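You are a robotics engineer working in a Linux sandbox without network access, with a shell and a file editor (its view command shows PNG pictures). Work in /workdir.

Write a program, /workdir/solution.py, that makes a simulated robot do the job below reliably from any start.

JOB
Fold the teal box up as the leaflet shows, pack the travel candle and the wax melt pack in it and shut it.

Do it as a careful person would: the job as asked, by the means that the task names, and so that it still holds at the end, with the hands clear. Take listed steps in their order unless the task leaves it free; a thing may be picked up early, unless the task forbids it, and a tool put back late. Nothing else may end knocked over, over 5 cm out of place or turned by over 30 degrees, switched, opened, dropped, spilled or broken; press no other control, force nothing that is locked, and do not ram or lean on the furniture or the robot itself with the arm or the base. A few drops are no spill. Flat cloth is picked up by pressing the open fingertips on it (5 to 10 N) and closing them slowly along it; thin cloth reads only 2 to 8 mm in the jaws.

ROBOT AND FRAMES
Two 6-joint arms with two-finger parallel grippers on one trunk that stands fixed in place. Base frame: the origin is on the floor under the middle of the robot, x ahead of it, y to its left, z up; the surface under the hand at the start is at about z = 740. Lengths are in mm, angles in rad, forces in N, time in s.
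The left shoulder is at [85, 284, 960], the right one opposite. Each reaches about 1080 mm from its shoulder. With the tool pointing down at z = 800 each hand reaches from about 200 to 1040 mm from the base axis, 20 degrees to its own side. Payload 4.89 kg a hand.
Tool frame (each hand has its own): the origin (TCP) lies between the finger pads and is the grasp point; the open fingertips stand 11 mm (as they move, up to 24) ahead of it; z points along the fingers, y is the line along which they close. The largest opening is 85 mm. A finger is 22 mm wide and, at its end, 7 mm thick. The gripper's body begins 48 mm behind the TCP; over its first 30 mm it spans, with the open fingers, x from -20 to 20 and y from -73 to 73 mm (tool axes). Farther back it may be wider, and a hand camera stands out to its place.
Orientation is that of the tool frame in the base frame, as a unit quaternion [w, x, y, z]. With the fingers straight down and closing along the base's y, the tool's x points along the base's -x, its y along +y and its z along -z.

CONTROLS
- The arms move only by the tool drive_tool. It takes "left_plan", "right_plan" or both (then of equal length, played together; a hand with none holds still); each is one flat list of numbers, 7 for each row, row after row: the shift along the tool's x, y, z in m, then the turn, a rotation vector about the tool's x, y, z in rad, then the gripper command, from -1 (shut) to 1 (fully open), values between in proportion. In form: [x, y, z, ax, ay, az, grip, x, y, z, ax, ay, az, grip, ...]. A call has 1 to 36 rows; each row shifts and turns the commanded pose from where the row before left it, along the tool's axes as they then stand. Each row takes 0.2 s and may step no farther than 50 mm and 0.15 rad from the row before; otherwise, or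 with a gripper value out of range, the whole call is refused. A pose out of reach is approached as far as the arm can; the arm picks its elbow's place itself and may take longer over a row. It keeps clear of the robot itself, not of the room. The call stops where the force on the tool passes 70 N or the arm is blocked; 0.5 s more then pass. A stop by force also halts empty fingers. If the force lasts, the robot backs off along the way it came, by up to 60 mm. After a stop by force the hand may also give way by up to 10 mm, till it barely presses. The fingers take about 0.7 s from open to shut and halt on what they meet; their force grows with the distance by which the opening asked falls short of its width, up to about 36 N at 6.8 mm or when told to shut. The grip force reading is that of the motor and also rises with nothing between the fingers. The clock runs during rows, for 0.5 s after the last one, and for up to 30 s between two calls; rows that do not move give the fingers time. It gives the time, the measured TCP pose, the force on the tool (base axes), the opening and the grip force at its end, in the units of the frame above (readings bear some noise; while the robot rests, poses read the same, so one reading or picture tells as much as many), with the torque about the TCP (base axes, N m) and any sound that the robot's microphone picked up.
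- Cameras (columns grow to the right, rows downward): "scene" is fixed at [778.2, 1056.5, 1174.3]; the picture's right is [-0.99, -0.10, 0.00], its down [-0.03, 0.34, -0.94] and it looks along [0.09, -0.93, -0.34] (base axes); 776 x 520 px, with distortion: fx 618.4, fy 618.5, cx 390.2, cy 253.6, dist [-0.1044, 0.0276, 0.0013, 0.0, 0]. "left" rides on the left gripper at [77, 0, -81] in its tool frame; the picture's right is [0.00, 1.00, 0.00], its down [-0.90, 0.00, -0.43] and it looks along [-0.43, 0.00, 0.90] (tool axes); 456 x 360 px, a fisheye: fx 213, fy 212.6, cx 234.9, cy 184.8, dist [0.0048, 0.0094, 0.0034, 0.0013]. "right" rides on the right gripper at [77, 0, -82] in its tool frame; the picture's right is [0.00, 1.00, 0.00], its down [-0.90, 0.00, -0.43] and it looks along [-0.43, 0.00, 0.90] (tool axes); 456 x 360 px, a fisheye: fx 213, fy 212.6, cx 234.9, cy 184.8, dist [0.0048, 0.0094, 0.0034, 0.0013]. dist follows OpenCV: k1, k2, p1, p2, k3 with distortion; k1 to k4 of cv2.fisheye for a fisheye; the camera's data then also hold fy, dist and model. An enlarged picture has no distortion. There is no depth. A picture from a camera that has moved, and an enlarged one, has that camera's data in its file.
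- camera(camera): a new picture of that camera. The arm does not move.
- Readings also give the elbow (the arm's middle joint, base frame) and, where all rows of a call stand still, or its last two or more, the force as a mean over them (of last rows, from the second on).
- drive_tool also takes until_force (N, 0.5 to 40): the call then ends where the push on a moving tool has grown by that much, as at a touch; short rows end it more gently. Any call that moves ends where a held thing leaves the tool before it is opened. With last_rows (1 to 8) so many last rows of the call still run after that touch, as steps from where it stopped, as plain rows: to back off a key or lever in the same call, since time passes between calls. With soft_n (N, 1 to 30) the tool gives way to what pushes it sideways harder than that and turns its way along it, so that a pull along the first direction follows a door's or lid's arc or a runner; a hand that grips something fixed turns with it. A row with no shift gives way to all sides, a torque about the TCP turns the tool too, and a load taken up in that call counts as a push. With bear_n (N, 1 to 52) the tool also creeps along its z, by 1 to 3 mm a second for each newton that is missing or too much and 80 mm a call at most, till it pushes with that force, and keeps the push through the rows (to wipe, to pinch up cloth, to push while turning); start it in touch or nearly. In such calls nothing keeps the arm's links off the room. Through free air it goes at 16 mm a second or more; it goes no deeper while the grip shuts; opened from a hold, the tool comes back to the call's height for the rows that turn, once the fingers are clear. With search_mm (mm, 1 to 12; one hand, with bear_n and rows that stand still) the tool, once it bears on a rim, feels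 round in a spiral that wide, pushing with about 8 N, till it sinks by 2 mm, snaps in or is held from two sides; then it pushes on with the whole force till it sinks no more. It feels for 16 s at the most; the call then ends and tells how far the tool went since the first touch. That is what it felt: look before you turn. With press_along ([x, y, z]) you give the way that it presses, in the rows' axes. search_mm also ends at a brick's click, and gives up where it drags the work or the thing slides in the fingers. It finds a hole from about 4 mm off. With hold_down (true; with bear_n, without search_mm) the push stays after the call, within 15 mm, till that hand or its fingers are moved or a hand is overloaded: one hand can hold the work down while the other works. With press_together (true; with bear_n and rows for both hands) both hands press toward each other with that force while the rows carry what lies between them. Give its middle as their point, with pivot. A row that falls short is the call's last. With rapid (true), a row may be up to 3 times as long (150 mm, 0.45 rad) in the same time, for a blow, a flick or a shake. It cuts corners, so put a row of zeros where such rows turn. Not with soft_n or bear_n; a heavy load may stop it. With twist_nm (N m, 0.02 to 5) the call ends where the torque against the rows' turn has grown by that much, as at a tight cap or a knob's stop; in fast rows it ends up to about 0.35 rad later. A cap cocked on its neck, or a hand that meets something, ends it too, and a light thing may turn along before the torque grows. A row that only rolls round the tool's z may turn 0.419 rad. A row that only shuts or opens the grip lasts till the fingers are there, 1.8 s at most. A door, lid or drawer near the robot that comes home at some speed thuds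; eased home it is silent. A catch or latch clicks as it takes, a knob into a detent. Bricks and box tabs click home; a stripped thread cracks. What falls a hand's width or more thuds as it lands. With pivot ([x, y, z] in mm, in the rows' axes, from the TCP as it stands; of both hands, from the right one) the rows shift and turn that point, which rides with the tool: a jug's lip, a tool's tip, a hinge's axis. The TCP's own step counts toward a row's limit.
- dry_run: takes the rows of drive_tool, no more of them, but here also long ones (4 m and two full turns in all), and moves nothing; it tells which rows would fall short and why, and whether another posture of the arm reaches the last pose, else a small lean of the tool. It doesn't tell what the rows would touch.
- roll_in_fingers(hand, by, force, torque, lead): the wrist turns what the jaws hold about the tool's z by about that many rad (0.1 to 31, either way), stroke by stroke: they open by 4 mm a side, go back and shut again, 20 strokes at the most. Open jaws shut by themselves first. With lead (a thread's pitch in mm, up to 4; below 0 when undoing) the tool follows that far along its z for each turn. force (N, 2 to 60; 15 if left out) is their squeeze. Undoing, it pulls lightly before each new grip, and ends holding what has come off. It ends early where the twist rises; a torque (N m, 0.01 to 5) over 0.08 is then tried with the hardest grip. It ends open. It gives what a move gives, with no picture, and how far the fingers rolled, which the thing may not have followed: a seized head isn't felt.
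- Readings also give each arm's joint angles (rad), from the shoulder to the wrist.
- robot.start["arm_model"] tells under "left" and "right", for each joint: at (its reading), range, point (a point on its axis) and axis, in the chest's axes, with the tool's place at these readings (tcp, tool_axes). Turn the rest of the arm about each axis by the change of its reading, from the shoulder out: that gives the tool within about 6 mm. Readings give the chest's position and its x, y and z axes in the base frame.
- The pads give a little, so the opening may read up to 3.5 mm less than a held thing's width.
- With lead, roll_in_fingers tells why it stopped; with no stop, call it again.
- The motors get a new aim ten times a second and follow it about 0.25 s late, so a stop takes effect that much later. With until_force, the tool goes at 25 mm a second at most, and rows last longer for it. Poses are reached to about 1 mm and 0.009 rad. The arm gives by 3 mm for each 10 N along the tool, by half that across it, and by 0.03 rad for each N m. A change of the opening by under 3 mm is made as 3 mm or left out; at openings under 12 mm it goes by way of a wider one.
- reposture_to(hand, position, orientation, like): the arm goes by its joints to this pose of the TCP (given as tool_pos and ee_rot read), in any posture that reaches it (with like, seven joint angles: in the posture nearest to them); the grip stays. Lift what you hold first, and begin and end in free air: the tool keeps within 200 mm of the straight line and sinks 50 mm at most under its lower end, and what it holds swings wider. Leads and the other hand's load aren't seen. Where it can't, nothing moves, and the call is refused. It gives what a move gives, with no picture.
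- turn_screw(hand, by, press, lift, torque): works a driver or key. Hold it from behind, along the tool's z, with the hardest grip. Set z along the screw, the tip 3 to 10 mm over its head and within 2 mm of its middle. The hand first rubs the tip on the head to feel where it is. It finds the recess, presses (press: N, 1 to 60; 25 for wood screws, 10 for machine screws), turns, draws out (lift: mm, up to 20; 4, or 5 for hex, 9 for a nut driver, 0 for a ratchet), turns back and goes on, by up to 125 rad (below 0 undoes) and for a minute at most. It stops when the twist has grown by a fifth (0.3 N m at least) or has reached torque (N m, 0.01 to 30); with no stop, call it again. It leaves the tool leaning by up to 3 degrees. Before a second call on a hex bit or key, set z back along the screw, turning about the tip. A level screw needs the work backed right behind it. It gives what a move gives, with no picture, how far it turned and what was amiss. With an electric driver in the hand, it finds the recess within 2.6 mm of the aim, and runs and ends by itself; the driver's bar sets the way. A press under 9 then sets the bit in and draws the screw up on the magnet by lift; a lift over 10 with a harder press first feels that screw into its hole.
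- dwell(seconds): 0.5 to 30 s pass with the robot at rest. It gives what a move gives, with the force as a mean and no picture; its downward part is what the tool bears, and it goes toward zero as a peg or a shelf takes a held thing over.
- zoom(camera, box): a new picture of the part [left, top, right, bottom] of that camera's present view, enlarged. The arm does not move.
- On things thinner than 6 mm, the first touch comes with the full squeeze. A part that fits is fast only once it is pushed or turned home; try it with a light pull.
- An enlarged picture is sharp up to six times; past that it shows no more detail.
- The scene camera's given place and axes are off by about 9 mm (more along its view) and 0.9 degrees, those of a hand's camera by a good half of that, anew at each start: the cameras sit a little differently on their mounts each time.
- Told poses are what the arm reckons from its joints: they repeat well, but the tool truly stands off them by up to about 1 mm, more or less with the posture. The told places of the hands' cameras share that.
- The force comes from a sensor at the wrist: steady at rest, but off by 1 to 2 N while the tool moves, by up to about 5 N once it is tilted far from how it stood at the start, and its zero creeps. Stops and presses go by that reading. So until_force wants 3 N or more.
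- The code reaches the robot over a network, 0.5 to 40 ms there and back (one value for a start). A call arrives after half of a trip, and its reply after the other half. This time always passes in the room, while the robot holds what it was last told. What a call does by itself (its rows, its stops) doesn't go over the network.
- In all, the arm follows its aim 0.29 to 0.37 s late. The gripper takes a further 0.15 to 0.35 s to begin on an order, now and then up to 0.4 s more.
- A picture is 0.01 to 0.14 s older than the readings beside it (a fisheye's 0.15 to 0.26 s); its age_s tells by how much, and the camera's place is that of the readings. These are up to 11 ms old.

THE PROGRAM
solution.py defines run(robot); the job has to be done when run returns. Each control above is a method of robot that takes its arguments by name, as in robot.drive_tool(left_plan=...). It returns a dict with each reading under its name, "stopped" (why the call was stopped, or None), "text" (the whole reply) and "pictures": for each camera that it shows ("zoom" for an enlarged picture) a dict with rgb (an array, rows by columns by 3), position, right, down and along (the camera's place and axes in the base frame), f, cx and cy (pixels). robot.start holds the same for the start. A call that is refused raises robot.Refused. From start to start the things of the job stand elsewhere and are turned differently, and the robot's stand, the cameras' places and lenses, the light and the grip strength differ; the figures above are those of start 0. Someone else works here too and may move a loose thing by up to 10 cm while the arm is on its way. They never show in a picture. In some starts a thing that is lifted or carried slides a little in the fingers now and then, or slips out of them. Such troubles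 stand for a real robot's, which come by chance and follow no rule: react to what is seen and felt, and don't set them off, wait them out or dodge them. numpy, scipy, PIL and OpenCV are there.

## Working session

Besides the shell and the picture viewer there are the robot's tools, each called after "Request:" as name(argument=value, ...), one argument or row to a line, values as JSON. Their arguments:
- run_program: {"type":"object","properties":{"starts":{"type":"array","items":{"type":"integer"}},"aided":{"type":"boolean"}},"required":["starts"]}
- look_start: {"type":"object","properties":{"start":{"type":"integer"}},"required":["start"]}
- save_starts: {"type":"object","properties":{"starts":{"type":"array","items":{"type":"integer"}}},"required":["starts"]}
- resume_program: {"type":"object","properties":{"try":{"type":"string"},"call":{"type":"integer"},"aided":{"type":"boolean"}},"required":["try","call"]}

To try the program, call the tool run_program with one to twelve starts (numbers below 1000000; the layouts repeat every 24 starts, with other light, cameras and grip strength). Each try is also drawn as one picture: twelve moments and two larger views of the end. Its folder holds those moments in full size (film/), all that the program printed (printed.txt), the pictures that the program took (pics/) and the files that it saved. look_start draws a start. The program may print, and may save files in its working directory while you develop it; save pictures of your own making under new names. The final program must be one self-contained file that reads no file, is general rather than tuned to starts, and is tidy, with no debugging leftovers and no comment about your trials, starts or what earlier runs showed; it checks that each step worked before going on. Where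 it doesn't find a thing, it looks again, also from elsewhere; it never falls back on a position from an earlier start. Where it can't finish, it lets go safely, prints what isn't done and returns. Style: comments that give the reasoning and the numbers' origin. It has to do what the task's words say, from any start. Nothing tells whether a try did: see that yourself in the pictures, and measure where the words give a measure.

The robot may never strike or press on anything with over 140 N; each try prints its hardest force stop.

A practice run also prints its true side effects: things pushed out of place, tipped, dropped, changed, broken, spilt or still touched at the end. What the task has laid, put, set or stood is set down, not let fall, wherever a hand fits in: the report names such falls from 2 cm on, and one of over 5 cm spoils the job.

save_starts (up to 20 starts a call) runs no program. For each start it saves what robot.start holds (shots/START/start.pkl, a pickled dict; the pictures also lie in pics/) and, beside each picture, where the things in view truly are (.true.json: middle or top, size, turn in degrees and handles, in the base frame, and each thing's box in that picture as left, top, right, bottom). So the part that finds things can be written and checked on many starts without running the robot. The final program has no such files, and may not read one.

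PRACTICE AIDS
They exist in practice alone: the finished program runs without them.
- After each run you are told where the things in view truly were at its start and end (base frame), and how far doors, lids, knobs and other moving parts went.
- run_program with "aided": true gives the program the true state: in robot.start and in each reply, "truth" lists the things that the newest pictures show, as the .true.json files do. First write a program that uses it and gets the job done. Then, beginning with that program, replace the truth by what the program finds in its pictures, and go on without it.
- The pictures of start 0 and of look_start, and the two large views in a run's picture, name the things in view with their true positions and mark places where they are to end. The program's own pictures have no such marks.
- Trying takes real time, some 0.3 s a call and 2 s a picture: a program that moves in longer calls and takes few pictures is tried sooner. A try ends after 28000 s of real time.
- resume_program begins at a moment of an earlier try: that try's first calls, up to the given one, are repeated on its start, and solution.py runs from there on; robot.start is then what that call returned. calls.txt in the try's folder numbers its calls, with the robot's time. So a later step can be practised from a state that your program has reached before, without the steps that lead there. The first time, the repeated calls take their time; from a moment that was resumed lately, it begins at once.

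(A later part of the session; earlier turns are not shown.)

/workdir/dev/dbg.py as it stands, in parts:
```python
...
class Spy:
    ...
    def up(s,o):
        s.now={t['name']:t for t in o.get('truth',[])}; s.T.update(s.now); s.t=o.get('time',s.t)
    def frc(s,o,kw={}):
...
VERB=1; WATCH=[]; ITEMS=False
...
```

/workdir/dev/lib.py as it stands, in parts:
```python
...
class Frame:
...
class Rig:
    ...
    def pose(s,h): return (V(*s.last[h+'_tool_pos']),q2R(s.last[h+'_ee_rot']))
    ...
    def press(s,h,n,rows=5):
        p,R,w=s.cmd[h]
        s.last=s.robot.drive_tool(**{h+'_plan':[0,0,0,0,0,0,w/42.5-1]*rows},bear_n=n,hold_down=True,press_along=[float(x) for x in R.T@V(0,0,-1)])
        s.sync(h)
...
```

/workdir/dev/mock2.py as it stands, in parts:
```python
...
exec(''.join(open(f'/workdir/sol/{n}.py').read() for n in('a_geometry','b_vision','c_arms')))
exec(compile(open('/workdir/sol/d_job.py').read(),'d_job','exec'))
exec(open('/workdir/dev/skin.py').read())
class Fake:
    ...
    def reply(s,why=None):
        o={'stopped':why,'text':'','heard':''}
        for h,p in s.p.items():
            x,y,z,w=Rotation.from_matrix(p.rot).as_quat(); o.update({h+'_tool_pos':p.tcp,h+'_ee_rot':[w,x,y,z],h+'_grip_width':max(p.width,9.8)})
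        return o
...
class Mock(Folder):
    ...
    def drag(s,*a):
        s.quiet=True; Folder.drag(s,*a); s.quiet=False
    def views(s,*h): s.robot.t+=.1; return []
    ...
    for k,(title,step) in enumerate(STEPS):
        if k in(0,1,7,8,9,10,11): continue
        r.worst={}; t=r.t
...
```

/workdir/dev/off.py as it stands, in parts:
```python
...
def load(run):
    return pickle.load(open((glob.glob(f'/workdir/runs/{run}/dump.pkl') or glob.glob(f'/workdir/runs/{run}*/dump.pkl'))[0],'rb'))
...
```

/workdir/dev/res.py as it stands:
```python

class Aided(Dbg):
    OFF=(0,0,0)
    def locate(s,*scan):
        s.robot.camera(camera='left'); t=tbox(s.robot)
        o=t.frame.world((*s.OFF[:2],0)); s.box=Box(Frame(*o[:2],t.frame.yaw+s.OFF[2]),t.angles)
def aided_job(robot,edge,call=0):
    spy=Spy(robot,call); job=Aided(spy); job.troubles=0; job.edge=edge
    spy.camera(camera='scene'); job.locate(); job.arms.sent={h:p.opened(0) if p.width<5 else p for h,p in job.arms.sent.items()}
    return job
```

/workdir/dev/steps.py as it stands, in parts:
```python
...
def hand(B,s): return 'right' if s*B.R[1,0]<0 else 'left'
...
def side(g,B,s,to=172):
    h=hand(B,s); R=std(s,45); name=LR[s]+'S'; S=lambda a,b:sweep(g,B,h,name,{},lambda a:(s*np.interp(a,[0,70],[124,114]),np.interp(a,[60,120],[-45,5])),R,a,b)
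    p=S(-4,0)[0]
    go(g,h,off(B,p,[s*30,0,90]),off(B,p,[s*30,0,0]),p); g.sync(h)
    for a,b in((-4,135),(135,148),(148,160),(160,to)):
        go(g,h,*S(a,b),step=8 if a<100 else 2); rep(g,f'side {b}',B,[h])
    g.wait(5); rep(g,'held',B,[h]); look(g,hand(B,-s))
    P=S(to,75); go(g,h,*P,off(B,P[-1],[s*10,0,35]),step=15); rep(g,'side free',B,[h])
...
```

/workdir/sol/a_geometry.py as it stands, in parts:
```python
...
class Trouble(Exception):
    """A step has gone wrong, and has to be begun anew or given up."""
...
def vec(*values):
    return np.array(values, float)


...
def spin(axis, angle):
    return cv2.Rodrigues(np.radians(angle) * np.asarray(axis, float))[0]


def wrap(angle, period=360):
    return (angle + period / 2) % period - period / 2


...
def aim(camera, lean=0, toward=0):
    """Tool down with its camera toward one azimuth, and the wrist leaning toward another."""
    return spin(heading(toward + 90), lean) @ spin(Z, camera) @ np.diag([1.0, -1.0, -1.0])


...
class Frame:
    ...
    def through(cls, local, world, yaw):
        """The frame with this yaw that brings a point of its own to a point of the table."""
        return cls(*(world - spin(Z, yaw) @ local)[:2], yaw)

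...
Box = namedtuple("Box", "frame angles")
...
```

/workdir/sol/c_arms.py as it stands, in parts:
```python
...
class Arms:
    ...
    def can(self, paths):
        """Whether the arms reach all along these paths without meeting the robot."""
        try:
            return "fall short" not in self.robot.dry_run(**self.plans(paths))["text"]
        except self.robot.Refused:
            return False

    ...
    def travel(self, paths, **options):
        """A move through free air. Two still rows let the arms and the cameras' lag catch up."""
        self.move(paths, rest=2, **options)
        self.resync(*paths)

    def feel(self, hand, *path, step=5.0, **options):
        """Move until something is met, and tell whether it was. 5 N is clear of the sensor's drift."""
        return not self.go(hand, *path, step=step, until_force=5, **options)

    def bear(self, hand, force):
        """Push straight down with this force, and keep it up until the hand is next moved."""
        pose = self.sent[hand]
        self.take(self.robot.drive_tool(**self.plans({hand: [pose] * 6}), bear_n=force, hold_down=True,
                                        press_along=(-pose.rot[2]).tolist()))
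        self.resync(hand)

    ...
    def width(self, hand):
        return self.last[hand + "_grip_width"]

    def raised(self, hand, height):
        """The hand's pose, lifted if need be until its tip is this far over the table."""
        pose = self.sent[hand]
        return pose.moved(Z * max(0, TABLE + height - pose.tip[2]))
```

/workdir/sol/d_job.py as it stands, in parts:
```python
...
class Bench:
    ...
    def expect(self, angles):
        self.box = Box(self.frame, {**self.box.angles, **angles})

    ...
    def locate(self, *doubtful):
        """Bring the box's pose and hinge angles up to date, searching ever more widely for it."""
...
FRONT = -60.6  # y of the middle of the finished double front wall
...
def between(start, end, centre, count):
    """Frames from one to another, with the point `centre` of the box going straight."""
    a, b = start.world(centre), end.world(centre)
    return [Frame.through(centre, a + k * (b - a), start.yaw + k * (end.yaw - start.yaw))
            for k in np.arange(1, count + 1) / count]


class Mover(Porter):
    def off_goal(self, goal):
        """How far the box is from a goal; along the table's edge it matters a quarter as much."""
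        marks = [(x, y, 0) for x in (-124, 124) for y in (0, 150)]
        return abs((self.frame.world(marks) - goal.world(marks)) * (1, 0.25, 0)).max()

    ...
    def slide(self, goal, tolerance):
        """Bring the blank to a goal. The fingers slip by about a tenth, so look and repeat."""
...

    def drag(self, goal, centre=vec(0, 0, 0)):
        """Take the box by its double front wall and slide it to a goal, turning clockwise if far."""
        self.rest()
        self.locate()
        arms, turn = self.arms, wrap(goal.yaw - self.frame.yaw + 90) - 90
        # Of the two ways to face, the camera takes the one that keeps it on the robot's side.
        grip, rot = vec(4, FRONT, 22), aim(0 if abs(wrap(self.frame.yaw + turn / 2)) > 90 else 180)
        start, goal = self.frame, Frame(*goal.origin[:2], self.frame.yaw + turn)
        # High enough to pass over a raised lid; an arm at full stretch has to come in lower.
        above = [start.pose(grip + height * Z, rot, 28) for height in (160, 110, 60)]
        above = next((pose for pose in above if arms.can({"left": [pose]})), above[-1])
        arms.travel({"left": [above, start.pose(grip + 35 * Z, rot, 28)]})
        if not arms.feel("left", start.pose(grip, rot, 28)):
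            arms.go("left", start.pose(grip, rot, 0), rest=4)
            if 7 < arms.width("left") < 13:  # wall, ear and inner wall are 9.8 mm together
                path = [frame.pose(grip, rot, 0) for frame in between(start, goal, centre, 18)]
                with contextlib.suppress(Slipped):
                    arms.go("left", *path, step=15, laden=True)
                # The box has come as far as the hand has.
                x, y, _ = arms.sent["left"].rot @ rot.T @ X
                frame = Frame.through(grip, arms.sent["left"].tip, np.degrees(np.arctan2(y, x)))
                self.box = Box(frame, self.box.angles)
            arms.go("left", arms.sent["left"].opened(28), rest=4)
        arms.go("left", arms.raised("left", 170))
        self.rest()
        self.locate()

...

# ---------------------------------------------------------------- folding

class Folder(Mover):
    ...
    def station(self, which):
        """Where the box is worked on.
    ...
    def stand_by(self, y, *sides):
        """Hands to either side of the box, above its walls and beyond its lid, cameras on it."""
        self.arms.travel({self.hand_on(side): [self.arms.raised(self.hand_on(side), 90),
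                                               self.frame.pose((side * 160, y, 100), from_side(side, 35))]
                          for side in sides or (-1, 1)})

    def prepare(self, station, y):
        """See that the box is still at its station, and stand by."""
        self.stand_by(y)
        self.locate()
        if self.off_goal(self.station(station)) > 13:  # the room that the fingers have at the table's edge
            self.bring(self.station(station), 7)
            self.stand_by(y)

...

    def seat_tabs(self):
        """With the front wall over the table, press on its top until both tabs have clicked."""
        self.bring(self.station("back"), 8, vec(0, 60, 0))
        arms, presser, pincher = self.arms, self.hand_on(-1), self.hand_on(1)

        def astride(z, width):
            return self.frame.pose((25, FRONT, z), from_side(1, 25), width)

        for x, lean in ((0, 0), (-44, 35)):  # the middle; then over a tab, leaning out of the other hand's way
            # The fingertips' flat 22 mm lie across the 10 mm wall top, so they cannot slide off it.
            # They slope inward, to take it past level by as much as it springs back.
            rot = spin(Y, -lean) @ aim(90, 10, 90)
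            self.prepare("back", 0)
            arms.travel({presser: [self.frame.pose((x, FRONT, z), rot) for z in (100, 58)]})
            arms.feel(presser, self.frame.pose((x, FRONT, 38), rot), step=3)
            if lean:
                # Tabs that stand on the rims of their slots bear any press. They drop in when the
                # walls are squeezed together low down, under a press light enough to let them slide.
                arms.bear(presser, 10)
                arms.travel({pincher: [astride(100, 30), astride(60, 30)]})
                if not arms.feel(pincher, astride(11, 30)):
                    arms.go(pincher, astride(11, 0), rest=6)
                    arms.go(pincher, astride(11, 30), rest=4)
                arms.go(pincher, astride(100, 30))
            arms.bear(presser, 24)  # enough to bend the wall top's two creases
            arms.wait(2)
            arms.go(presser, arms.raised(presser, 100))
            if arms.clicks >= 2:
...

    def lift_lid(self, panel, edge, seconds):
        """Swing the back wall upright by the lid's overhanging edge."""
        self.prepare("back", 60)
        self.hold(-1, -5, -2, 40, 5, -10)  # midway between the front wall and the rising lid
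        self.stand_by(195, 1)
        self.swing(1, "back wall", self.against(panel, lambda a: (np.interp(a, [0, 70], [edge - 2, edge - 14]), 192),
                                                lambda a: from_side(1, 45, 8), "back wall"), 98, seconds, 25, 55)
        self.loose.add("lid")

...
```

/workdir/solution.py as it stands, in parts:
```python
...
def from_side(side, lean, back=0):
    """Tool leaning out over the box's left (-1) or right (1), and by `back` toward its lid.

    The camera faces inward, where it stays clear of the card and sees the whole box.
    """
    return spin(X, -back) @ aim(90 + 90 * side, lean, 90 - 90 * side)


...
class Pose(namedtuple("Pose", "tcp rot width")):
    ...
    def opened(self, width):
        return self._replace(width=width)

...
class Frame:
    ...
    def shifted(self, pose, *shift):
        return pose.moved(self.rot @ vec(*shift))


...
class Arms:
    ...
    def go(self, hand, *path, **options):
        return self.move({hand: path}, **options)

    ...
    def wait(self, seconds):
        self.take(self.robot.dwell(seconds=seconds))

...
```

```bash
cd /workdir; cat > /tmp/rel.py <<'EOF'
def run(robot):
    globals().update(VERB=3,WATCH=['front wall','wall top','inner wall'])
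    job=aided_job(robot,0); arms=job.arms; spy=job.robot
    def fine(): print('      ',[spy.T['teal box '+k]['now'] for k in WATCH],arms.last['right_grip_width'],arms.last['right_finger_force'])
    spy.frc(robot.start); fine()
    F=job.frame; hand='right'; p=arms.sent[hand].opened(0); arms.sent[hand]=p
    for dy,dz,w,rest in SEQ:
        arms.go(hand,F.shifted(p,0,dy,dz).opened(w),step=2,rest=rest); fine()
    arms.go(hand,F.shifted(p,0,-2,80).opened(30))
    arms.wait(3)
SEQ=[(-3,0,18,4),(-4,3,18,1),(-8,3,18,2),(-8,0,18,2),(-8,-2,18,2),(-2,-2,30,3)]
EOF
cat sol/[a-d]_*.py dev/dbg.py dev/res.py /tmp/rel.py > solution.py; python3 -m py_compile solution.py
```

```text
(no output)
```

Request:
resume_program(
  try="060_start126",
  call=203,
  aided=true,
)

```text
start 126: the program ran to its end; ended at 349 s after 10 calls; force stops 0; side effects: gift post is still touched; picture: runs/067_start126/film.png
truly, at the start (base frame, mm): teal box middle [726.0, -68.0, 741.0], turned 153.0 degrees; travel candle middle [995.0, -157.0, 754.0], turned -23.0 degrees; teal box inside top [725.0, -69.0, 743.0], turned 153.0 degrees; wax melt pack middle [963.0, -33.0, 751.0], turned -175.0 degrees; teal box lid flap middle [618.0, -282.0, 741.0], turned to 0.0 degrees (shut 90.0, open 0.0); teal box right lid wing middle [569.0, -176.0, 741.0], turned to 0.0 degrees (shut 90.0, open 0.0); teal box lid middle [652.0, -215.0, 741.0], turned to -0.0 degrees (shut 90.0, open 0.0); teal box left lid wing middle [733.0, -258.0, 741.0], turned to 0.0 degrees (shut 90.0, open 0.0); teal box right back ear middle [597.0, -97.0, 741.0], turned to 0.0 degrees (shut 90.0, open 0.0); teal box back wall middle [688.0, -143.0, 741.0], turned to -0.0 degrees (shut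 90.0, open 0.0); teal box right front ear middle [673.0, 55.0, 741.0], turned to -0.0 degrees (shut 90.0, open 0.0); teal box right side middle [634.0, -22.0, 741.0], turned to 0.0 degrees (shut 90.0, open 0.0); teal box left back ear middle [779.0, -188.0, 741.0], turned to 0.0 degrees (shut 90.0, open 0.0); teal box wall top middle [774.0, 30.0, 741.0], turned to -0.0 degrees (shut 90.0, open 0.0); teal box front wall middle [763.0, 8.0, 741.0], turned to -0.0 degrees (shut 90.0, open 0.0); teal box inner wall middle [785.0, 51.0, 741.0], turned to 0.0 degrees (shut 90.0, open 0.0)
truly, at the end (base frame, mm): teal box middle [593.0, 3.0, 741.0], turned -92.0 degrees; travel candle middle [767.0, -381.0, 754.0], turned -22.0 degrees; teal box inside top [595.0, 3.0, 743.0], turned -92.0 degrees; wax melt pack middle [689.0, 341.0, 751.0], turned -159.0 degrees; teal box back wall middle [678.0, 1.0, 742.0], turned to 0.1 degrees (shut 90.0, open 0.0); teal box left side middle [596.0, 85.0, 762.0], turned to 88.1 degrees (shut 90.0, open 0.0); teal box wall top middle [532.0, 5.0, 784.0], turned to 71.5 degrees (shut 90.0, open 0.0); teal box left back ear middle [679.0, 89.0, 762.0], turned to -16.3 degrees (shut 90.0, open 0.0); teal box inner wall middle [536.0, 5.0, 764.0], turned to 107.0 degrees (shut 90.0, open 0.0); teal box front wall middle [529.0, 5.0, 762.0], turned to 89.7 degrees (shut 90.0, open 0.0); teal box right front ear middle [531.0, -52.0, 763.0], turned to 89.5 degrees (shut 90.0, open 0.0); teal box right side middle [591.0, -79.0, 762.0], turned to 88.1 degrees (shut 90.0, open 0.0); teal box right back ear middle [673.0, -90.0, 762.0], turned to -22.0 degrees (shut 90.0, open 0.0); teal box lid middle [757.0, -2.0, 742.0], turned to -0.0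 degrees (shut 90.0, open 0.0); teal box left lid wing middle [763.0, 90.0, 742.0], turned to 0.0 degrees (shut 90.0, open 0.0); teal box right lid wing middle [757.0, -94.0, 742.0], turned to 0.0 degrees (shut 90.0, open 0.0)
truly, parts that move: teal box lid flap turns from 90 (shut) to 0 (open) degrees: 0 at the start, 0 to 0 on the way, 0 at the end; teal box right lid wing turns from 90 (shut) to 0 (open) degrees: 0 at the start, 0 to 0 on the way, 0 at the end; teal box lid turns from 90 (shut) to 0 (open) degrees: -0 at the start, -0 to -0 on the way, -0 at the end; teal box left lid wing turns from 90 (shut) to 0 (open) degrees: 0 at the start, 0 to 0 on the way, 0 at the end; teal box right back ear turns from 90 (shut) to 0 (open) degrees: 0 at the start, -22 to 0 on the way, -22 at the end; teal box back wall turns from 90 (shut) to 0 (open) degrees: -0 at the start, -0 to 0.1 on the way, 0.1 at the end; teal box right front ear turns from 90 (shut) to 0 (open) degrees: -0 at the start, -0 to 89.6 on the way, 89.5 at the end; teal box right side turns from 90 (shut) to 0 (open) degrees: 0 at the start, 0 to 88.1 on the way, 88.1 at the end
   c2 t334 L(-9,18,8)w0 F(1,-2,37) R(17,-60,8)w9 F(2,-2,-1) box(593,3,-92) FW90 WT71 IW109
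       [90.0, 70.9, 109.3] 9.4 27.5
   c3 t336 L(-9,18,8)w0 F(2,-2,37) R(17,-63,9)w18 F(-1,0,-1) box(593,3,-92) FW90 WT71 IW108
       [89.7, 70.8, 107.7] 18.4 0.1
   c4 t337 L(-9,18,8)w0 F(2,-2,37) R(17,-64,12)w18 F(-1,1,-1) box(593,3,-92) FW90 WT71 IW108
       [89.7, 70.8, 107.7] 18.4 0.0
   c5 t339 L(-9,18,8)w0 F(1,-2,38) R(17,-66,12)w19 F(-2,7,-4) box(593,3,-92) FW90 WT71 IW109
       [89.9, 71.1, 109.0] 19.1 3.0
   c6 t341 L(-9,18,8)w0 F(2,-2,37) R(17,-66,11)w19 F(1,7,2) box(593,3,-92) FW90 WT71 IW109
       [89.9, 71.3, 108.8] 19.1 2.8
   c7 t342 L(-9,18,8)w0 F(2,-2,37) R(17,-66,9)w19 F(-1,6,2) box(593,3,-92) FW90 WT72 IW109
       [89.9, 71.5, 108.6] 19.1 2.6
   c8 t344 L(-9,18,8)w0 F(1,-2,37) R(17,-62,8)w30 F(-1,0,-1) box(593,3,-92) FW90 WT72 IW107
       [89.7, 71.5, 107.0] 30.2 0.1
   c9 t345 L(-9,18,8)w0 F(1,-2,37) R(17,-63,89)w30 F(-0,0,-1) box(593,3,-92) FW90 WT72 IW107
   c10 t349 L(-9,18,8)w0 F(2,-2,37) R(17,-63,89)w30 F(-0,1,-1) box(593,3,-92) FW90 WT72 IW107
```

```bash
cd /workdir; python3 - <<'EOF'
import pickle,glob
for f in sorted(glob.glob('runs/0[45]*/**/dump.pkl',recursive=True)):
    try: d=pickle.load(open(f,'rb'))
    except Exception as e: print(f,e); continue
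    S=d['states']
    if 6 not in S or 7 not in S: continue
    a,b=S[6][0],S[7][0]; out=[]
    for p in d['pics']:
        if a-3<=p['n']<=b+5:
            T=p['truth']; out.append('%.1f/%.1f/%.1f'%tuple(T['teal box '+k]['now'] for k in('front wall','wall top','inner wall')))
    print(f.split('/')[1],out[0],out[-2],out[-1])
EOF
```

```text
044_start1 89.3/83.3/95.6 89.3/83.3/95.6 89.3/83.3/95.6
044_start13 89.3/84.8/94.1 89.3/84.9/94.1 89.3/84.9/94.1
044_start19 89.3/85.0/94.0 89.3/85.0/94.0 89.3/85.0/94.0
049_start24 89.3/85.6/93.4 89.3/85.6/93.4 89.3/85.6/93.4
049_start27 89.3/87.0/92.0 89.3/87.0/92.0 89.3/87.0/92.0
049_start29 89.3/85.7/93.3 89.3/85.7/93.3 89.3/85.7/93.3
049_start31 89.3/85.5/93.5 89.3/85.5/93.5 89.3/85.5/93.5
049_start32 89.3/84.8/94.1 89.3/84.8/94.1 89.3/84.8/94.1
049_start34 89.3/85.2/93.8 89.3/85.2/93.8 89.3/85.2/93.8
049_start35 89.3/82.5/96.4 89.3/82.5/96.4 89.3/82.5/96.4
049_start38 89.3/86.8/92.2 89.3/86.8/92.2 89.3/86.8/92.2
049_start40 89.3/85.3/93.7 89.3/85.3/93.6 89.3/85.3/93.6
049_start41 89.3/86.0/92.9 89.3/86.0/92.9 89.3/86.0/92.9
049_start42 89.3/85.5/93.5 89.3/85.5/93.5 89.3/85.5/93.5
049_start44 89.3/83.6/95.4 89.3/83.6/95.4 89.3/83.6/95.4
050_start49 89.5/77.2/101.6 89.3/84.1/94.8 89.3/84.1/94.8
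050_start50 89.4/77.3/101.5 89.3/83.5/95.4 89.3/83.5/95.4
050_start52 89.5/77.3/101.4 89.3/88.5/90.5 89.3/88.5/90.5
050_start54 89.5/76.9/101.8 89.3/84.8/94.1 89.3/84.8/94.1
050_start57 89.4/78.4/100.4 89.3/83.6/95.4 89.3/83.6/95.4
050_start60 89.7/71.3/107.2 89.3/81.2/97.7 89.3/81.2/97.7
050_start61 89.6/73.1/105.5 89.3/82.9/96.0 89.3/82.9/96.0
050_start63 89.5/77.0/101.7 89.3/84.9/94.0 89.3/84.9/94.0
050_start67 89.4/78.5/100.3 89.3/87.7/91.3 89.3/87.7/91.3
050_start69 89.4/77.6/101.1 89.3/87.3/91.7 89.3/87.3/91.7
050_start70 89.4/77.3/101.4 89.3/83.7/95.3 89.3/83.7/95.3
050_start71 89.5/76.3/102.5 89.3/84.9/94.0 89.3/84.9/94.0
053_start49 89.5/77.2/101.6 89.3/91.8/87.2 89.3/91.8/87.2
```

```bash
cd /workdir; python3 - <<'EOF'
s=open('sol/d_job.py').read()
a=s.index('    def drag(self, goal'); b=s.index('# ---------------------------------------------------------------- folding')
new='''    def drag(self, goal, centre, x, camera):
        """Pinch the double front wall at this x, slide the box to a goal, turning clockwise if far, and hold on."""
        self.rest()
        self.locate()
        arms, grip, rot = self.arms, vec(x, FRONT, 22), aim(camera)
        start, goal = self.frame, Frame(*goal.origin[:2], self.frame.yaw + wrap(goal.yaw - self.frame.yaw + 90) - 90)
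        # High enough to pass over a raised lid; an arm at full stretch has to come in lower.
        above = [start.pose(grip + height * Z, rot, 28) for height in (160, 110, 60)]
        above = next((pose for pose in above if arms.can({"left": [pose]})), above[-1])
        arms.travel({"left": [above, start.pose(grip + 35 * Z, rot, 28)]})
        if arms.feel("left", start.pose(grip, rot, 28)):
            raise Trouble("the fingers did not get astride the front wall")
        arms.go("left", start.pose(grip, rot, 0), rest=4)
        if not 7 < arms.width("left") < 13:  # wall, ear and inner wall are 9.8 mm together
            raise Trouble("the front wall is not in the fingers")
        with contextlib.suppress(Slipped):
            arms.go("left", *[frame.pose(grip, rot, 0) for frame in between(start, goal, centre, 18)],
                    step=15, laden=True)
        # The box has come as far as the hand has.
        along = arms.sent["left"].rot @ rot.T @ X
        frame = Frame.through(grip, arms.sent["left"].tip, np.degrees(np.arctan2(along[1], along[0])))
        self.box = Box(frame, self.box.angles)

    def leave_wall(self):
        self.arms.go("left", self.arms.sent["left"].opened(28), rest=4)
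        self.arms.go("left", self.arms.raised("left", 170))

    def bring(self, goal, tolerance):
        """Move the box to a goal: under two fingers while it is flat, by its front wall once that stands."""
        if self.box.angles["front wall"] < 45:
            return self.slide(goal, tolerance)
        for _ in range(4):
            if self.off_goal(goal) < tolerance:
                return
            # Of the two ways to face, the camera takes the one that keeps it on the robot's side.
            self.drag(goal, vec(0, 0, 0), 4, 0 if abs(goal.yaw + self.frame.yaw) > 180 else 180)
            self.leave_wall()
            self.rest()
            self.locate()
        raise Trouble("the box could not be moved into place")


'''
s=s[:a]+new+s[b:]
a=s.index('    def seat_tabs(self):'); b=s.index('    def lift_lid(')
new='''    def seat_tabs(self):
        """Turn the box until its front wall is over the table, and press on that till both tabs click.

        Left alone, the tabs may stand on their slots' rims, where no press gets them in. So the
        pinch that turns the box, and keeps them over the slots, is opened only under the press.
        """
        self.drag(self.station("back"), vec(0, 60, 0), 45, 0)
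        # The fingertips' flat 22 mm lie across the 10 mm wall top, so they cannot slide off it. They
        # slope inward, to take it past level, and the wrist leans away from the other hand.
        arms, frame, rot = self.arms, self.frame, spin(Y, -35) @ aim(90, 10, 90)
        arms.travel({"right": [frame.pose((x, FRONT, z), rot) for x, z in ((-110, 110), (-50, 58))]})
        arms.feel("right", frame.pose((-50, FRONT, 38), rot), step=3)
        arms.bear("right", 24)  # enough to bend the wall top's two creases
        self.leave_wall()
        arms.go("right", frame.pose((-90, FRONT, 100), rot))
        if arms.clicks < 2:
            raise Trouble("the tabs did not click into their slots")
        self.expect({"wall top": 88, "inner wall": 92})

'''
open('sol/d_job.py','w').write(s[:a]+new+s[b:])
EOF
sed -i -e "s/        s.quiet=True; Folder.drag(s,\*a); s.quiet=False/        Folder.drag(s,*a)/" dev/mock2.py; sed -i -e "s/if k in(0,1,7,8,9,10,11): continue/if k in(0,1,8,9,10,11): continue/" -e "s/'heard':''/'heard':'click click'/" dev/mock2.py;  for e in 470 628; do python3 dev/mock2.py $e | sed -n '/press its tabs/,$p'; done; grep -n "def seat_tabs" sol/d_job.py
```

```text
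## 470.0 6 press its tabs home 33 s 64
    (-1.4,) drag:372 < seat_tabs:577 left ('pad', 'front wall')
    (-1.5,) drag:376 < seat_tabs:577 left ('back', 'inner wall')
    (-1.4,) drag:376 < seat_tabs:577 left ('pad', 'front wall')
    (-1.4,) drag:376 < seat_tabs:577 left ('pad', 'inner wall')
    (-1.5,) drag:376 < seat_tabs:577 left ('back', 'front wall')
    (-1.5,) drag:376 < seat_tabs:577 left ('back', 'wall top')
    (-1.4,) drag:376 < seat_tabs:577 left ('pad', 'left side')
    (-1.5,) drag:376 < seat_tabs:577 left ('back', 'left side')
    (4.0,) drag:376 < seat_tabs:577 left ('back', 'left back ear')
    (-1.4,) seat_tabs:581 left ('pad', 'front wall')
    (-1.4,) seat_tabs:582 left ('pad', 'front wall')
    (-1.3,) seat_tabs:582 right ('pad', 'wall top')
    (-1.4,) seat_tabs:583 left ('pad', 'front wall')
    (-1.3,) seat_tabs:583 right ('pad', 'wall top')
    (-1.3,) leave_wall:384 < seat_tabs:584 right ('pad', 'wall top')
    (-1.3,) leave_wall:385 < seat_tabs:584 right ('pad', 'wall top')
## 470.0 7 turn in the back ears 62 s 82
    (-99, '') stand_by:420 < prepare:426 < turn_in_ears:530 IKFAIL left
    (-99, '') hold:435 < turn_in_ears:530 IKFAIL left
    (-99, '') hold:442 < turn_in_ears:530 IKFAIL left
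    (4.6,) hold:442 < turn_in_ears:530 left ('pad', 'base')
    (-99, '') hold:445 < turn_in_ears:530 IKFAIL left
    (-99, '') swing:457 < turn_in_ears:530 IKFAIL left
    (-99, '') swing:459 < turn_in_ears:530 IKFAIL left
    (-99, '') swing:461 < turn_in_ears:530 IKFAIL left
    (-99, '') swing:466 < turn_in_ears:530 IKFAIL left
    (-99, '') stand_by:420 < turn_in_ears:530 IKFAIL left
    (4.6,) hold:442 < turn_in_ears:530 right ('pad', 'base')
    (6, [25.0, -80.0, -94.0], [84.0, -0.0, -94.0]) swing:459 < turn_in_ears:530
    (-6, [26.0, -80.0, -94.0], [84.0, -0.0, -94.0]) swing:461 < turn_in_ears:530
    (-6, [26.0, -80.0, -94.0], [84.0, -0.0, -94.0]) swing:466 < turn_in_ears:530
## 628.0 6 press its tabs home 33 s 64
    (-1.4,) drag:372 < seat_tabs:577 left ('pad', 'front wall')
    (-1.5,) drag:376 < seat_tabs:577 left ('back', 'inner wall')
    (-1.4,) drag:376 < seat_tabs:577 left ('pad', 'front wall')
    (-1.4,) drag:376 < seat_tabs:577 left ('pad', 'inner wall')
    (-1.5,) drag:376 < seat_tabs:577 left ('back', 'front wall')
    (-1.5,) drag:376 < seat_tabs:577 left ('back', 'wall top')
    (-1.4,) drag:376 < seat_tabs:577 left ('pad', 'left side')
    (-1.5,) drag:376 < seat_tabs:577 left ('back', 'left side')
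    (4.0,) drag:376 < seat_tabs:577 left ('back', 'left back ear')
    (-1.4,) seat_tabs:581 left ('pad', 'front wall')
    (-1.4,) seat_tabs:582 left ('pad', 'front wall')
    (-1.3,) seat_tabs:582 right ('pad', 'wall top')
    (-1.4,) seat_tabs:583 left ('pad', 'front wall')
    (-1.3,) seat_tabs:583 right ('pad', 'wall top')
    (-1.3,) leave_wall:384 < seat_tabs:584 right ('pad', 'wall top')
    (-1.3,) leave_wall:385 < seat_tabs:584 right ('pad', 'wall top')
## 628.0 7 turn in the back ears 62 s 82
    (-99, '') stand_by:420 < prepare:426 < turn_in_ears:530 IKFAIL left
    (-99, '') hold:435 < turn_in_ears:530 IKFAIL left
    (-99, '') hold:442 < turn_in_ears:530 IKFAIL left
    (4.6,) hold:442 < turn_in_ears:530 left ('pad', 'base')
    (-99, '') hold:445 < turn_in_ears:530 IKFAIL left
    (-99, '') swing:457 < turn_in_ears:530 IKFAIL left
    (-99, '') swing:459 < turn_in_ears:530 IKFAIL left
    (-99, '') swing:461 < turn_in_ears:530 IKFAIL left
    (-99, '') swing:466 < turn_in_ears:530 IKFAIL left
    (-99, '') stand_by:420 < turn_in_ears:530 IKFAIL left
    (4.6,) hold:442 < turn_in_ears:530 right ('pad', 'base')
    (11, [17.0, -82.0, -94.0], [84.0, -0.0, -94.0]) swing:459 < turn_in_ears:530
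    (1, [19.0, -82.0, -94.0], [84.0, -0.0, -94.0]) swing:461 < turn_in_ears:530
    (0, [19.0, -82.0, -94.0], [84.0, -0.0, -94.0]) swing:466 < turn_in_ears:530
571:    def seat_tabs(self):
```

```bash
cd /workdir; python3 - <<'EOF'
s=open('sol/d_job.py').read()
s=s.replace('''            # Of the two ways to face, the camera takes the one that keeps it on the robot's side.
            self.drag(goal, vec(0, 0, 0), 4, 0 if abs(goal.yaw + self.frame.yaw) > 180 else 180)
''','''            self.drag(goal, vec(0, 0, 0), 4, 180)
''')
s=s.replace('''        """Pinch the double front wall at this x, slide the box to a goal, turning clockwise if far, and hold on."""
''','''        """Pinch the double front wall at this x, slide the box to a goal and keep hold of it.

        A large turn is made clockwise. Of the two ways to face, `camera` has to be the one that
        keeps it on the robot's side, or the wrist is wound up.
        """
''')
s=s.replace('''        self.drag(self.station("back"), vec(0, 60, 0), 45, 0)
''','''        self.drag(self.station("back"), vec(0, 60, 0), 45, 0)
        if self.off_goal(self.station("back")) > 30:
            raise Trouble("the box slipped out of the fingers")
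''')
s=s.replace('''        arms.go("right", frame.pose((-90, FRONT, 100), rot))
        if arms.clicks < 2:
            raise Trouble("the tabs did not click into their slots")
        self.expect({"wall top": 88, "inner wall": 92})
''','''        arms.go("right", frame.pose((-90, FRONT, 100), rot))
        if arms.clicks < 2:
            raise Trouble("the tabs did not click into their slots")
        self.expect({"wall top": 88, "inner wall": 92})
        self.rest()
''')
open('sol/d_job.py','w').write(s)
EOF
for e in 470 628; do python3 dev/mock2.py $e | sed -n '/press its tabs/,$p' | grep '##\|IKFAIL\|HANDS\|\['; done
cat > /tmp/seat4.py <<'EOF'
def run(robot):
    globals().update(VERB=3,WATCH=['front wall','wall top','inner wall'])
    job=aided_job(robot,0); job.edge=job.frame.origin[0]-14; arms=job.arms
    hand='right'; F=job.frame
    arms.sent[hand]=arms.sent[hand].opened(0)
    astride=lambda y,z,w:F.pose((15,y,z),from_side(1,10),w)
    arms.go(hand, astride(FRONT, 9, 30), step=3, rest=5)
    arms.go(hand, astride(FRONT, 90, 30))
    job.stand_by(-10); job.locate()
    try: job.seat_tabs()
    except Trouble as e: print('TROUBLE',e)
    job.prepare('back',30)
EOF
cat sol/[a-d]_*.py dev/dbg.py dev/res.py /tmp/seat4.py > solution.py; python3 -m py_compile solution.py
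```

```text
## 470.0 6 press its tabs home 37 s 65
## 470.0 7 turn in the back ears 60 s 83
## 628.0 6 press its tabs home 37 s 65
## 628.0 7 turn in the back ears 60 s 83
```

Request:
resume_program(
  try="060_start126",
  call=203,
  aided=true,
)

```text
start 126: the program ran to its end; ended at 385 s after 24 calls; force stops 0; side effects: none; picture: runs/068_start126/film.png
truly, at the start (base frame, mm): teal box middle [726.0, -68.0, 741.0], turned 153.0 degrees; travel candle middle [995.0, -157.0, 754.0], turned -23.0 degrees; teal box inside top [725.0, -69.0, 743.0], turned 153.0 degrees; wax melt pack middle [963.0, -33.0, 751.0], turned -175.0 degrees; teal box lid flap middle [618.0, -282.0, 741.0], turned to 0.0 degrees (shut 90.0, open 0.0); teal box right lid wing middle [569.0, -176.0, 741.0], turned to 0.0 degrees (shut 90.0, open 0.0); teal box lid middle [652.0, -215.0, 741.0], turned to -0.0 degrees (shut 90.0, open 0.0); teal box left lid wing middle [733.0, -258.0, 741.0], turned to 0.0 degrees (shut 90.0, open 0.0); teal box right back ear middle [597.0, -97.0, 741.0], turned to 0.0 degrees (shut 90.0, open 0.0); teal box back wall middle [688.0, -143.0, 741.0], turned to -0.0 degrees (shut 90.0, open 0.0); teal box right front ear middle [673.0, 55.0, 741.0], turned to -0.0 degrees (shut 90.0, open 0.0); teal box right side middle [634.0, -22.0, 741.0], turned to 0.0 degrees (shut 90.0, open 0.0); teal box left back ear middle [779.0, -188.0, 741.0], turned to 0.0 degrees (shut 90.0, open 0.0); teal box wall top middle [774.0, 30.0, 741.0], turned to -0.0 degrees (shut 90.0, open 0.0); teal box front wall middle [763.0, 8.0, 741.0], turned to -0.0 degrees (shut 90.0, open 0.0); teal box inner wall middle [785.0, 51.0,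 741.0], turned to 0.0 degrees (shut 90.0, open 0.0)
truly, at the end (base frame, mm): teal box middle [731.0, -2.0, 742.0], turned 89.0 degrees; travel candle middle [767.0, -381.0, 754.0], turned -22.0 degrees; teal box inside top [730.0, -2.0, 743.0], turned 89.0 degrees; wax melt pack middle [689.0, 341.0, 751.0], turned -159.0 degrees; teal box left side middle [731.0, -84.0, 762.0], turned to 88.9 degrees (shut 90.0, open 0.0); teal box left back ear middle [647.0, -89.0, 762.0], turned to -16.3 degrees (shut 90.0, open 0.0); teal box right back ear middle [650.0, 90.0, 762.0], turned to -22.0 degrees (shut 90.0, open 0.0); teal box right side middle [732.0, 80.0, 762.0], turned to 88.9 degrees (shut 90.0, open 0.0); teal box left lid wing middle [564.0, -92.0, 741.0], turned to 0.0 degrees (shut 90.0, open 0.0); teal box right lid wing middle [565.0, 92.0, 741.0], turned to 0.0 degrees (shut 90.0, open 0.0); teal box wall top middle [792.0, -2.0, 783.0], turned to 88.6 degrees (shut 90.0, open 0.0); teal box back wall middle [647.0, -1.0, 742.0], turned to 0.0 degrees (shut 90.0, open 0.0); teal box inner wall middle [789.0, -2.0, 762.0], turned to 90.4 degrees (shut 90.0, open 0.0); teal box front wall middle [796.0, -2.0, 762.0], turned to 89.3 degrees (shut 90.0, open 0.0); teal box lid middle [567.0, 0.0, 741.0], turned to -0.1 degrees (shut 90.0, open 0.0); teal box lid flap middle [492.0, 1.0, 741.0], turned to 0.0 degrees (shut 90.0, open 0.0)
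truly, parts that move: teal box lid flap turns from 90 (shut) to 0 (open) degrees: 0 at the start, 0 to 0 on the way, 0 at the end; teal box right lid wing turns from 90 (shut) to 0 (open) degrees: 0 at the start, 0 to 0 on the way, 0 at the end; teal box lid turns from 90 (shut) to 0 (open) degrees: -0 at the start, -0.1 to -0 on the way, -0.1 at the end; teal box left lid wing turns from 90 (shut) to 0 (open) degrees: 0 at the start, 0 to 0 on the way, 0 at the end; teal box right back ear turns from 90 (shut) to 0 (open) degrees: 0 at the start, -22 to 0 on the way, -22 at the end; teal box back wall turns from 90 (shut) to 0 (open) degrees: -0 at the start, -0.6 to 0.1 on the way, 0 at the end; teal box right front ear turns from 90 (shut) to 0 (open) degrees: -0 at the start, -0 to 89.6 on the way, 89.5 at the end; teal box right side turns from 90 (shut) to 0 (open) degrees: 0 at the start, 0 to 88.9 on the way, 88.9 at the end
   c3 t336 L(-9,18,8)w0 F(2,-2,37) R(15,-60,10)w30 F(-0,1,-1) box(593,3,-92) FW90 WT71 IW108
   c4 t337 L(-9,18,8)w0 F(1,-2,37) R(15,-61,91)w30 F(-1,1,-1) box(593,3,-92) FW90 WT71 IW108
   c5 t341 L(-159,-12,87)w0 F(1,1,-0) R(159,-9,100)w0 F(-1,1,-1) box(593,3,-92) FW90 WT71 IW108
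   c8 t345 L(-330,34,199)w0 F(1,0,-0) R(332,56,200)w0 F(-0,0,-1) box(593,3,-92) FW90 WT71 IW108
   c11 t350 L(46,-61,57)w28 F(1,1,-0) R(332,56,200)w0 F(-0,1,-1) box(593,3,-92) FW90 WT71 IW108
   c12 t352 L(44,-61,22)w28 F(1,1,0) R(332,56,200)w0 F(-0,1,-1) box(593,3,-92) FW90 WT71 IW108
   c13 t354 L(44,-62,22)w10 F(1,0,0) R(332,55,200)w0 F(-0,1,-1) box(594,3,-92) FW90 WT71 IW109
   c14 t362 L(42,-60,22)w9 F(-1,-1,-0) R(-334,92,200)w0 F(0,-1,-1) box(730,3,90) FW90 WT71 IW109
   c15 t366 L(42,-60,22)w9 F(-1,-1,-0) R(-53,-60,58)w0 F(-1,-2,-0) box(730,3,90) FW90 WT71 IW109
   c16 t368 L(42,-60,22)w9 F(-1,-1,-0) R(-53,-60,48)w0 F(-0,-2,2) box(730,3,90) FW90 WT71 IW109
   c17 t370 L(42,-60,22)w9 F(-1,-3,-0) R(-53,-60,47)w0 F(1,3,24) box(730,3,90) tilt1 FW90 WT72 IW108
   c18 HEARD click, click
   c18 t372 L(43,-60,23)w28 F(-1,-1,-0) R(-52,-60,46)w0 F(-1,1,24) box(730,2,90) FW89 WT84 IW95
   c19 t375 L(41,-62,170)w28 F(-1,-0,-0) R(-53,-59,45)w0 F(-0,1,23) box(730,2,91) FW89 WT88 IW91
   c20 t376 L(47,-60,169)w28 F(-1,-0,0) R(-86,-59,86)w0 F(-0,-2,-0) box(731,-2,89) FW89 WT89 IW90
   c22 t381 L(331,96,200)w0 F(-1,-0,0) R(-328,87,189)w0 F(0,-1,-1) box(731,-2,89) FW89 WT89 IW90
   c23 t385 L(162,34,101)w0 F(-1,-0,0) R(-158,30,100)w0 F(-0,-1,-1) box(731,-2,89) FW89 WT89 IW90
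```

Request:
resume_program(
  try="060_start124",
  call=150,
  aided=true,
)

```text
start 124: the program ran to its end; ended at 330 s after 24 calls; force stops 0; side effects: none; picture: runs/069_start124/film.png
truly, at the start (base frame, mm): teal box middle [694.0, 57.0, 741.0], turned -86.0 degrees; travel candle middle [719.0, 297.0, 754.0], turned 152.0 degrees; teal box inside top [695.0, 57.0, 743.0], turned -86.0 degrees; wax melt pack middle [886.0, -186.0, 751.0], turned -28.0 degrees; teal box left front ear middle [600.0, 153.0, 741.0], turned to -0.0 degrees (shut 90.0, open 0.0); teal box left side middle [687.0, 159.0, 741.0], turned to 0.0 degrees (shut 90.0, open 0.0); teal box inner wall middle [562.0, 48.0, 741.0], turned to 0.0 degrees (shut 90.0, open 0.0); teal box wall top middle [585.0, 50.0, 741.0], turned to -0.0 degrees (shut 90.0, open 0.0); teal box front wall middle [609.0, 51.0, 741.0], turned to -0.0 degrees (shut 90.0, open 0.0); teal box right front ear middle [614.0, -50.0, 741.0], turned to -0.0 degrees (shut 90.0, open 0.0); teal box left back ear middle [770.0, 165.0, 741.0], turned to 0.0 degrees (shut 90.0, open 0.0); teal box right side middle [701.0, -45.0, 741.0], turned to 0.0 degrees (shut 90.0, open 0.0); teal box back wall middle [778.0, 63.0, 741.0], turned to -0.0 degrees (shut 90.0, open 0.0); teal box left lid wing middle [854.0, 161.0, 741.0], turned to 0.0 degrees (shut 90.0, open 0.0)
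truly, at the end (base frame, mm): teal box middle [632.0, -5.0, 742.0], turned 90.0 degrees; travel candle middle [588.0, 341.0, 754.0], turned 152.0 degrees; teal box inside top [631.0, -5.0, 743.0], turned 90.0 degrees; wax melt pack middle [590.0, -342.0, 751.0], turned -28.0 degrees; teal box left side middle [632.0, -87.0, 762.0], turned to 89.1 degrees (shut 90.0, open 0.0); teal box left back ear middle [549.0, -94.0, 762.0], turned to -18.4 degrees (shut 90.0, open 0.0); teal box right side middle [633.0, 77.0, 762.0], turned to 89.1 degrees (shut 90.0, open 0.0); teal box right back ear middle [550.0, 85.0, 762.0], turned to -18.6 degrees (shut 90.0, open 0.0); teal box left lid wing middle [465.0, -96.0, 742.0], turned to 0.2 degrees (shut 90.0, open 0.0); teal box right lid wing middle [466.0, 88.0, 742.0], turned to 0.0 degrees (shut 90.0, open 0.0); teal box wall top middle [694.0, -5.0, 783.0], turned to 90.7 degrees (shut 90.0, open 0.0); teal box back wall middle [548.0, -4.0, 742.0], turned to -0.0 degrees (shut 90.0, open 0.0); teal box inner wall middle [690.0, -5.0, 762.0], turned to 88.3 degrees (shut 90.0, open 0.0); teal box front wall middle [697.0, -5.0, 762.0], turned to 89.3 degrees (shut 90.0, open 0.0); teal box lid middle [468.0, -4.0, 742.0], turned to 0.0 degrees (shut 90.0, open 0.0); teal box lid flap middle [393.0, -4.0, 742.0], turned to -0.0 degrees (shut 90.0, open 0.0)
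truly, parts that move: teal box left front ear turns from 90 (shut) to 0 (open) degrees: -0 at the start, -0 to 89.6 on the way, 89.6 at the end; teal box left side turns from 90 (shut) to 0 (open) degrees: 0 at the start, 0 to 89.1 on the way, 89.1 at the end; teal box inner wall turns from 90 (shut) to 0 (open) degrees: 0 at the start, 0 to 109.6 on the way, 88.3 at the end; teal box wall top turns from 90 (shut) to 0 (open) degrees: -0 at the start, -0 to 90.7 on the way, 90.7 at the end; teal box front wall turns from 90 (shut) to 0 (open) degrees: -0 at the start, -0 to 90 on the way, 89.3 at the end; teal box right front ear turns from 90 (shut) to 0 (open) degrees: -0 at the start, -0 to 89.6 on the way, 89.5 at the end; teal box left back ear turns from 90 (shut) to 0 (open) degrees: 0 at the start, -18.4 to 0 on the way, -18.4 at the end; teal box right side turns from 90 (shut) to 0 (open) degrees: 0 at the start, 0 to 89.1 on the way, 89.1 at the end
   c3 t282 L(-10,19,8)w0 F(-1,-2,36) R(15,-60,9)w30 F(-0,-1,0) box(496,0,-91) FW90 WT71 IW108
   c4 t283 L(-10,19,8)w0 F(-1,-2,36) R(15,-60,90)w30 F(-1,-0,-1) box(496,0,-91) FW90 WT71 IW108
   c5 t287 L(-158,-12,88)w0 F(0,-0,-0) R(160,-7,100)w0 F(-2,-1,-1) box(495,1,-91) FW90 WT71 IW107
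   c8 t291 L(-331,41,200)w0 F(0,0,0) R(329,53,201)w0 F(-0,-0,-0) box(495,1,-91) FW90 WT71 IW107
   c11 t296 L(45,-61,59)w28 F(0,0,1) R(329,53,201)w0 F(-0,-1,0) box(495,1,-91) FW90 WT71 IW107
   c12 t298 L(45,-61,22)w28 F(-1,1,0) R(329,53,201)w0 F(-0,-1,0) box(495,1,-91) FW90 WT71 IW107
   c13 t301 L(45,-61,21)w9 F(-0,0,0) R(329,53,201)w0 F(-0,-1,-0) box(495,1,-91) FW90 WT72 IW109
   c14 t309 L(45,-61,22)w9 F(-0,0,1) R(-327,90,201)w0 F(0,0,0) box(632,-2,90) FW90 WT71 IW109
   c15 t312 L(46,-60,22)w9 F(-0,0,1) R(-49,-60,57)w0 F(2,1,-0) box(632,-2,90) FW90 WT71 IW109
   c16 t314 L(45,-60,21)w9 F(0,-0,0) R(-50,-61,48)w0 F(2,1,2) box(632,-1,90) FW90 WT71 IW109
   c17 t316 L(45,-60,21)w9 F(1,-2,0) R(-50,-61,47)w0 F(-1,5,26) box(632,-1,90) FW90 WT73 IW107
   c18 HEARD click, click
   c18 t318 L(46,-60,22)w28 F(-0,-0,-0) R(-48,-61,45)w0 F(0,4,22) box(632,-2,90) FW89 WT88 IW91
   c19 t321 L(46,-61,170)w28 F(-0,0,0) R(-48,-61,45)w0 F(2,5,23) box(632,-2,90) FW89 WT91 IW88
   c20 t322 L(48,-61,169)w28 F(0,-0,-0) R(-85,-60,88)w0 F(2,1,-1) box(632,-5,90) FW89 WT91 IW88
   c22 t326 L(334,90,198)w0 F(-0,-0,0) R(-323,91,191)w0 F(0,0,0) box(632,-5,90) FW89 WT91 IW88
   c23 t330 L(166,30,99)w0 F(0,-1,-1) R(-155,30,100)w0 F(2,1,-0) box(632,-5,90) FW89 WT91 IW88
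```

```bash
cd /workdir; python3 - <<'EOF'
s=open('sol/d_job.py').read()
s=s.replace('''        arms.go("right", frame.pose((-90, FRONT, 100), rot))
''','''        arms.go("right", arms.raised("right", 100))
''')
open('sol/d_job.py','w').write(s)
EOF
head -60 runs/060_start128/calls.txt | tr '\n' ';'; python3 - <<'EOF'
import json,glob,numpy as np
for n in range(24):
    T={}
    for f in glob.glob(f'/workdir/shots/{n}/pics/*.true.json'):
        d=json.load(open(f))
        for t in (d if isinstance(d,list) else d.get('things',[])): T[t['name']]=t
    print(n,{k:(T[k].get('centre') or T[k].get('middle'))[:2] for k in ('travel candle','wax melt pack','teal box') if k in T},[ (k,(T[k].get('centre') or [0])[:2]) for k in T if not k.startswith('teal') and k not in ('travel candle','wax melt pack')])
EOF
```

```text
1 1.4 s drive_tool;2 4.4 s drive_tool;3 4.5 s camera;4 4.5 s camera;5 10.0 s drive_tool;6 10.0 s camera;7 10.0 s camera;8 13.7 s drive_tool;9 13.7 s camera;10 13.7 s camera;11 18.8 s dry_run;12 20.8 s drive_tool;13 20.8 s dry_run;14 22.6 s drive_tool;15 22.7 s camera;16 24.0 s drive_tool;17 26.6 s drive_tool;18 28.8 s drive_tool;19 28.8 s dry_run;20 30.6 s drive_tool;21 33.2 s drive_tool;22 35.2 s drive_tool;23 37.2 s drive_tool;24 37.3 s camera;25 37.4 s dry_run;26 39.0 s drive_tool;27 39.0 s dry_run;28 39.1 s dry_run;29 39.1 s dry_run;30 39.1 s dry_run;31 39.2 s dry_run;32 43.0 s drive_tool;33 43.0 s camera;34 44.3 s drive_tool;35 46.9 s drive_tool;36 49.1 s drive_tool;37 51.1 s drive_tool;38 51.2 s dry_run;39 55.6 s drive_tool;40 55.6 s dry_run;41 55.6 s dry_run;42 55.7 s dry_run;43 55.7 s dry_run;44 55.7 s dry_run;45 59.5 s drive_tool;46 59.6 s camera;47 59.7 s dry_run;48 63.5 s drive_tool;49 63.6 s dry_run;50 63.6 s dry_run;51 63.6 s dry_run;52 63.6 s dry_run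;53 63.7 s dry_run;54 63.7 s dry_run;55 63.7 s dry_run;56 63.7 s dry_run;57 63.8 s dry_run;58 63.8 s dry_run;59 63.8 s dry_run;60 65.2 s drive_tool;0 {'travel candle': [912.0, 409.0], 'wax melt pack': [905.0, -80.0], 'teal box': [783.0, 195.0]} []
1 {'travel candle': [919.0, 281.0], 'wax melt pack': [1036.0, 7.0], 'teal box': [758.0, 51.0]} [('leaflet', [1103.0, 351.0])]
2 {'travel candle': [902.0, 254.0], 'wax melt pack': [869.0, -218.0], 'teal box': [777.0, -17.0]} []
3 {'travel candle': [882.0, -6.0], 'wax melt pack': [886.0, -116.0], 'teal box': [671.0, -78.0]} []
4 {'travel candle': [719.0, 297.0], 'wax melt pack': [886.0, -186.0], 'teal box': [694.0, 57.0]} []
5 {'travel candle': [630.0, 52.0], 'wax melt pack': [755.0, -412.0], 'teal box': [770.0, -168.0]} []
6 {'travel candle': [995.0, -157.0], 'wax melt pack': [963.0, -33.0], 'teal box': [726.0, -68.0]} []
7 {'travel candle': [911.0, 210.0], 'wax melt pack': [1033.0, -80.0], 'teal box': [726.0, -53.0]} []
8 {'travel candle': [1004.0, 14.0], 'wax melt pack': [667.0, -294.0], 'teal box': [676.0, 20.0]} []
9 {'travel candle': [949.0, -58.0], 'wax melt pack': [957.0, -256.0], 'teal box': [666.0, -178.0]} []
10 {'travel candle': [713.0, 342.0], 'wax melt pack': [955.0, 26.0], 'teal box': [768.0, 116.0]} [('leaflet', [1003.0, 463.0])]
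11 {'travel candle': [691.0, 135.0], 'wax melt pack': [919.0, -314.0], 'teal box': [792.0, -145.0]} [('leaflet', [991.0, 284.0])]
12 {'travel candle': [760.0, 417.0], 'wax melt pack': [990.0, -10.0], 'teal box': [734.0, -19.0]} []
13 {'travel candle': [1005.0, 93.0], 'wax melt pack': [1002.0, -79.0], 'teal box': [777.0, 95.0]} []
14 {'travel candle': [933.0, 242.0], 'wax melt pack': [829.0, -325.0], 'teal box': [817.0, 89.0]} []
15 {'travel candle': [817.0, 123.0], 'wax melt pack': [739.0, -315.0], 'teal box': [735.0, -130.0]} []
16 {'travel candle': [926.0, 209.0], 'wax melt pack': [785.0, -204.0], 'teal box': [830.0, 32.0]} []
17 {'travel candle': [942.0, 380.0], 'wax melt pack': [945.0, -148.0], 'teal box': [759.0, 154.0]} []
18 {'travel candle': [932.0, 168.0], 'wax melt pack': [967.0, 31.0], 'teal box': [713.0, 0.0]} []
19 {'travel candle': [789.0, 356.0], 'wax melt pack': [746.0, -217.0], 'teal box': [720.0, -17.0]} []
20 {'travel candle': [940.0, -46.0], 'wax melt pack': [950.0, -335.0], 'teal box': [776.0, -45.0]} []
21 {'travel candle': [808.0, 87.0], 'wax melt pack': [910.0, -343.0], 'teal box': [719.0, -193.0]} []
22 {'travel candle': [614.0, 104.0], 'wax melt pack': [712.0, -354.0], 'teal box': [750.0, -100.0]} []
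23 {'travel candle': [922.0, 155.0], 'wax melt pack': [853.0, -262.0], 'teal box': [716.0, -115.0]} []
```

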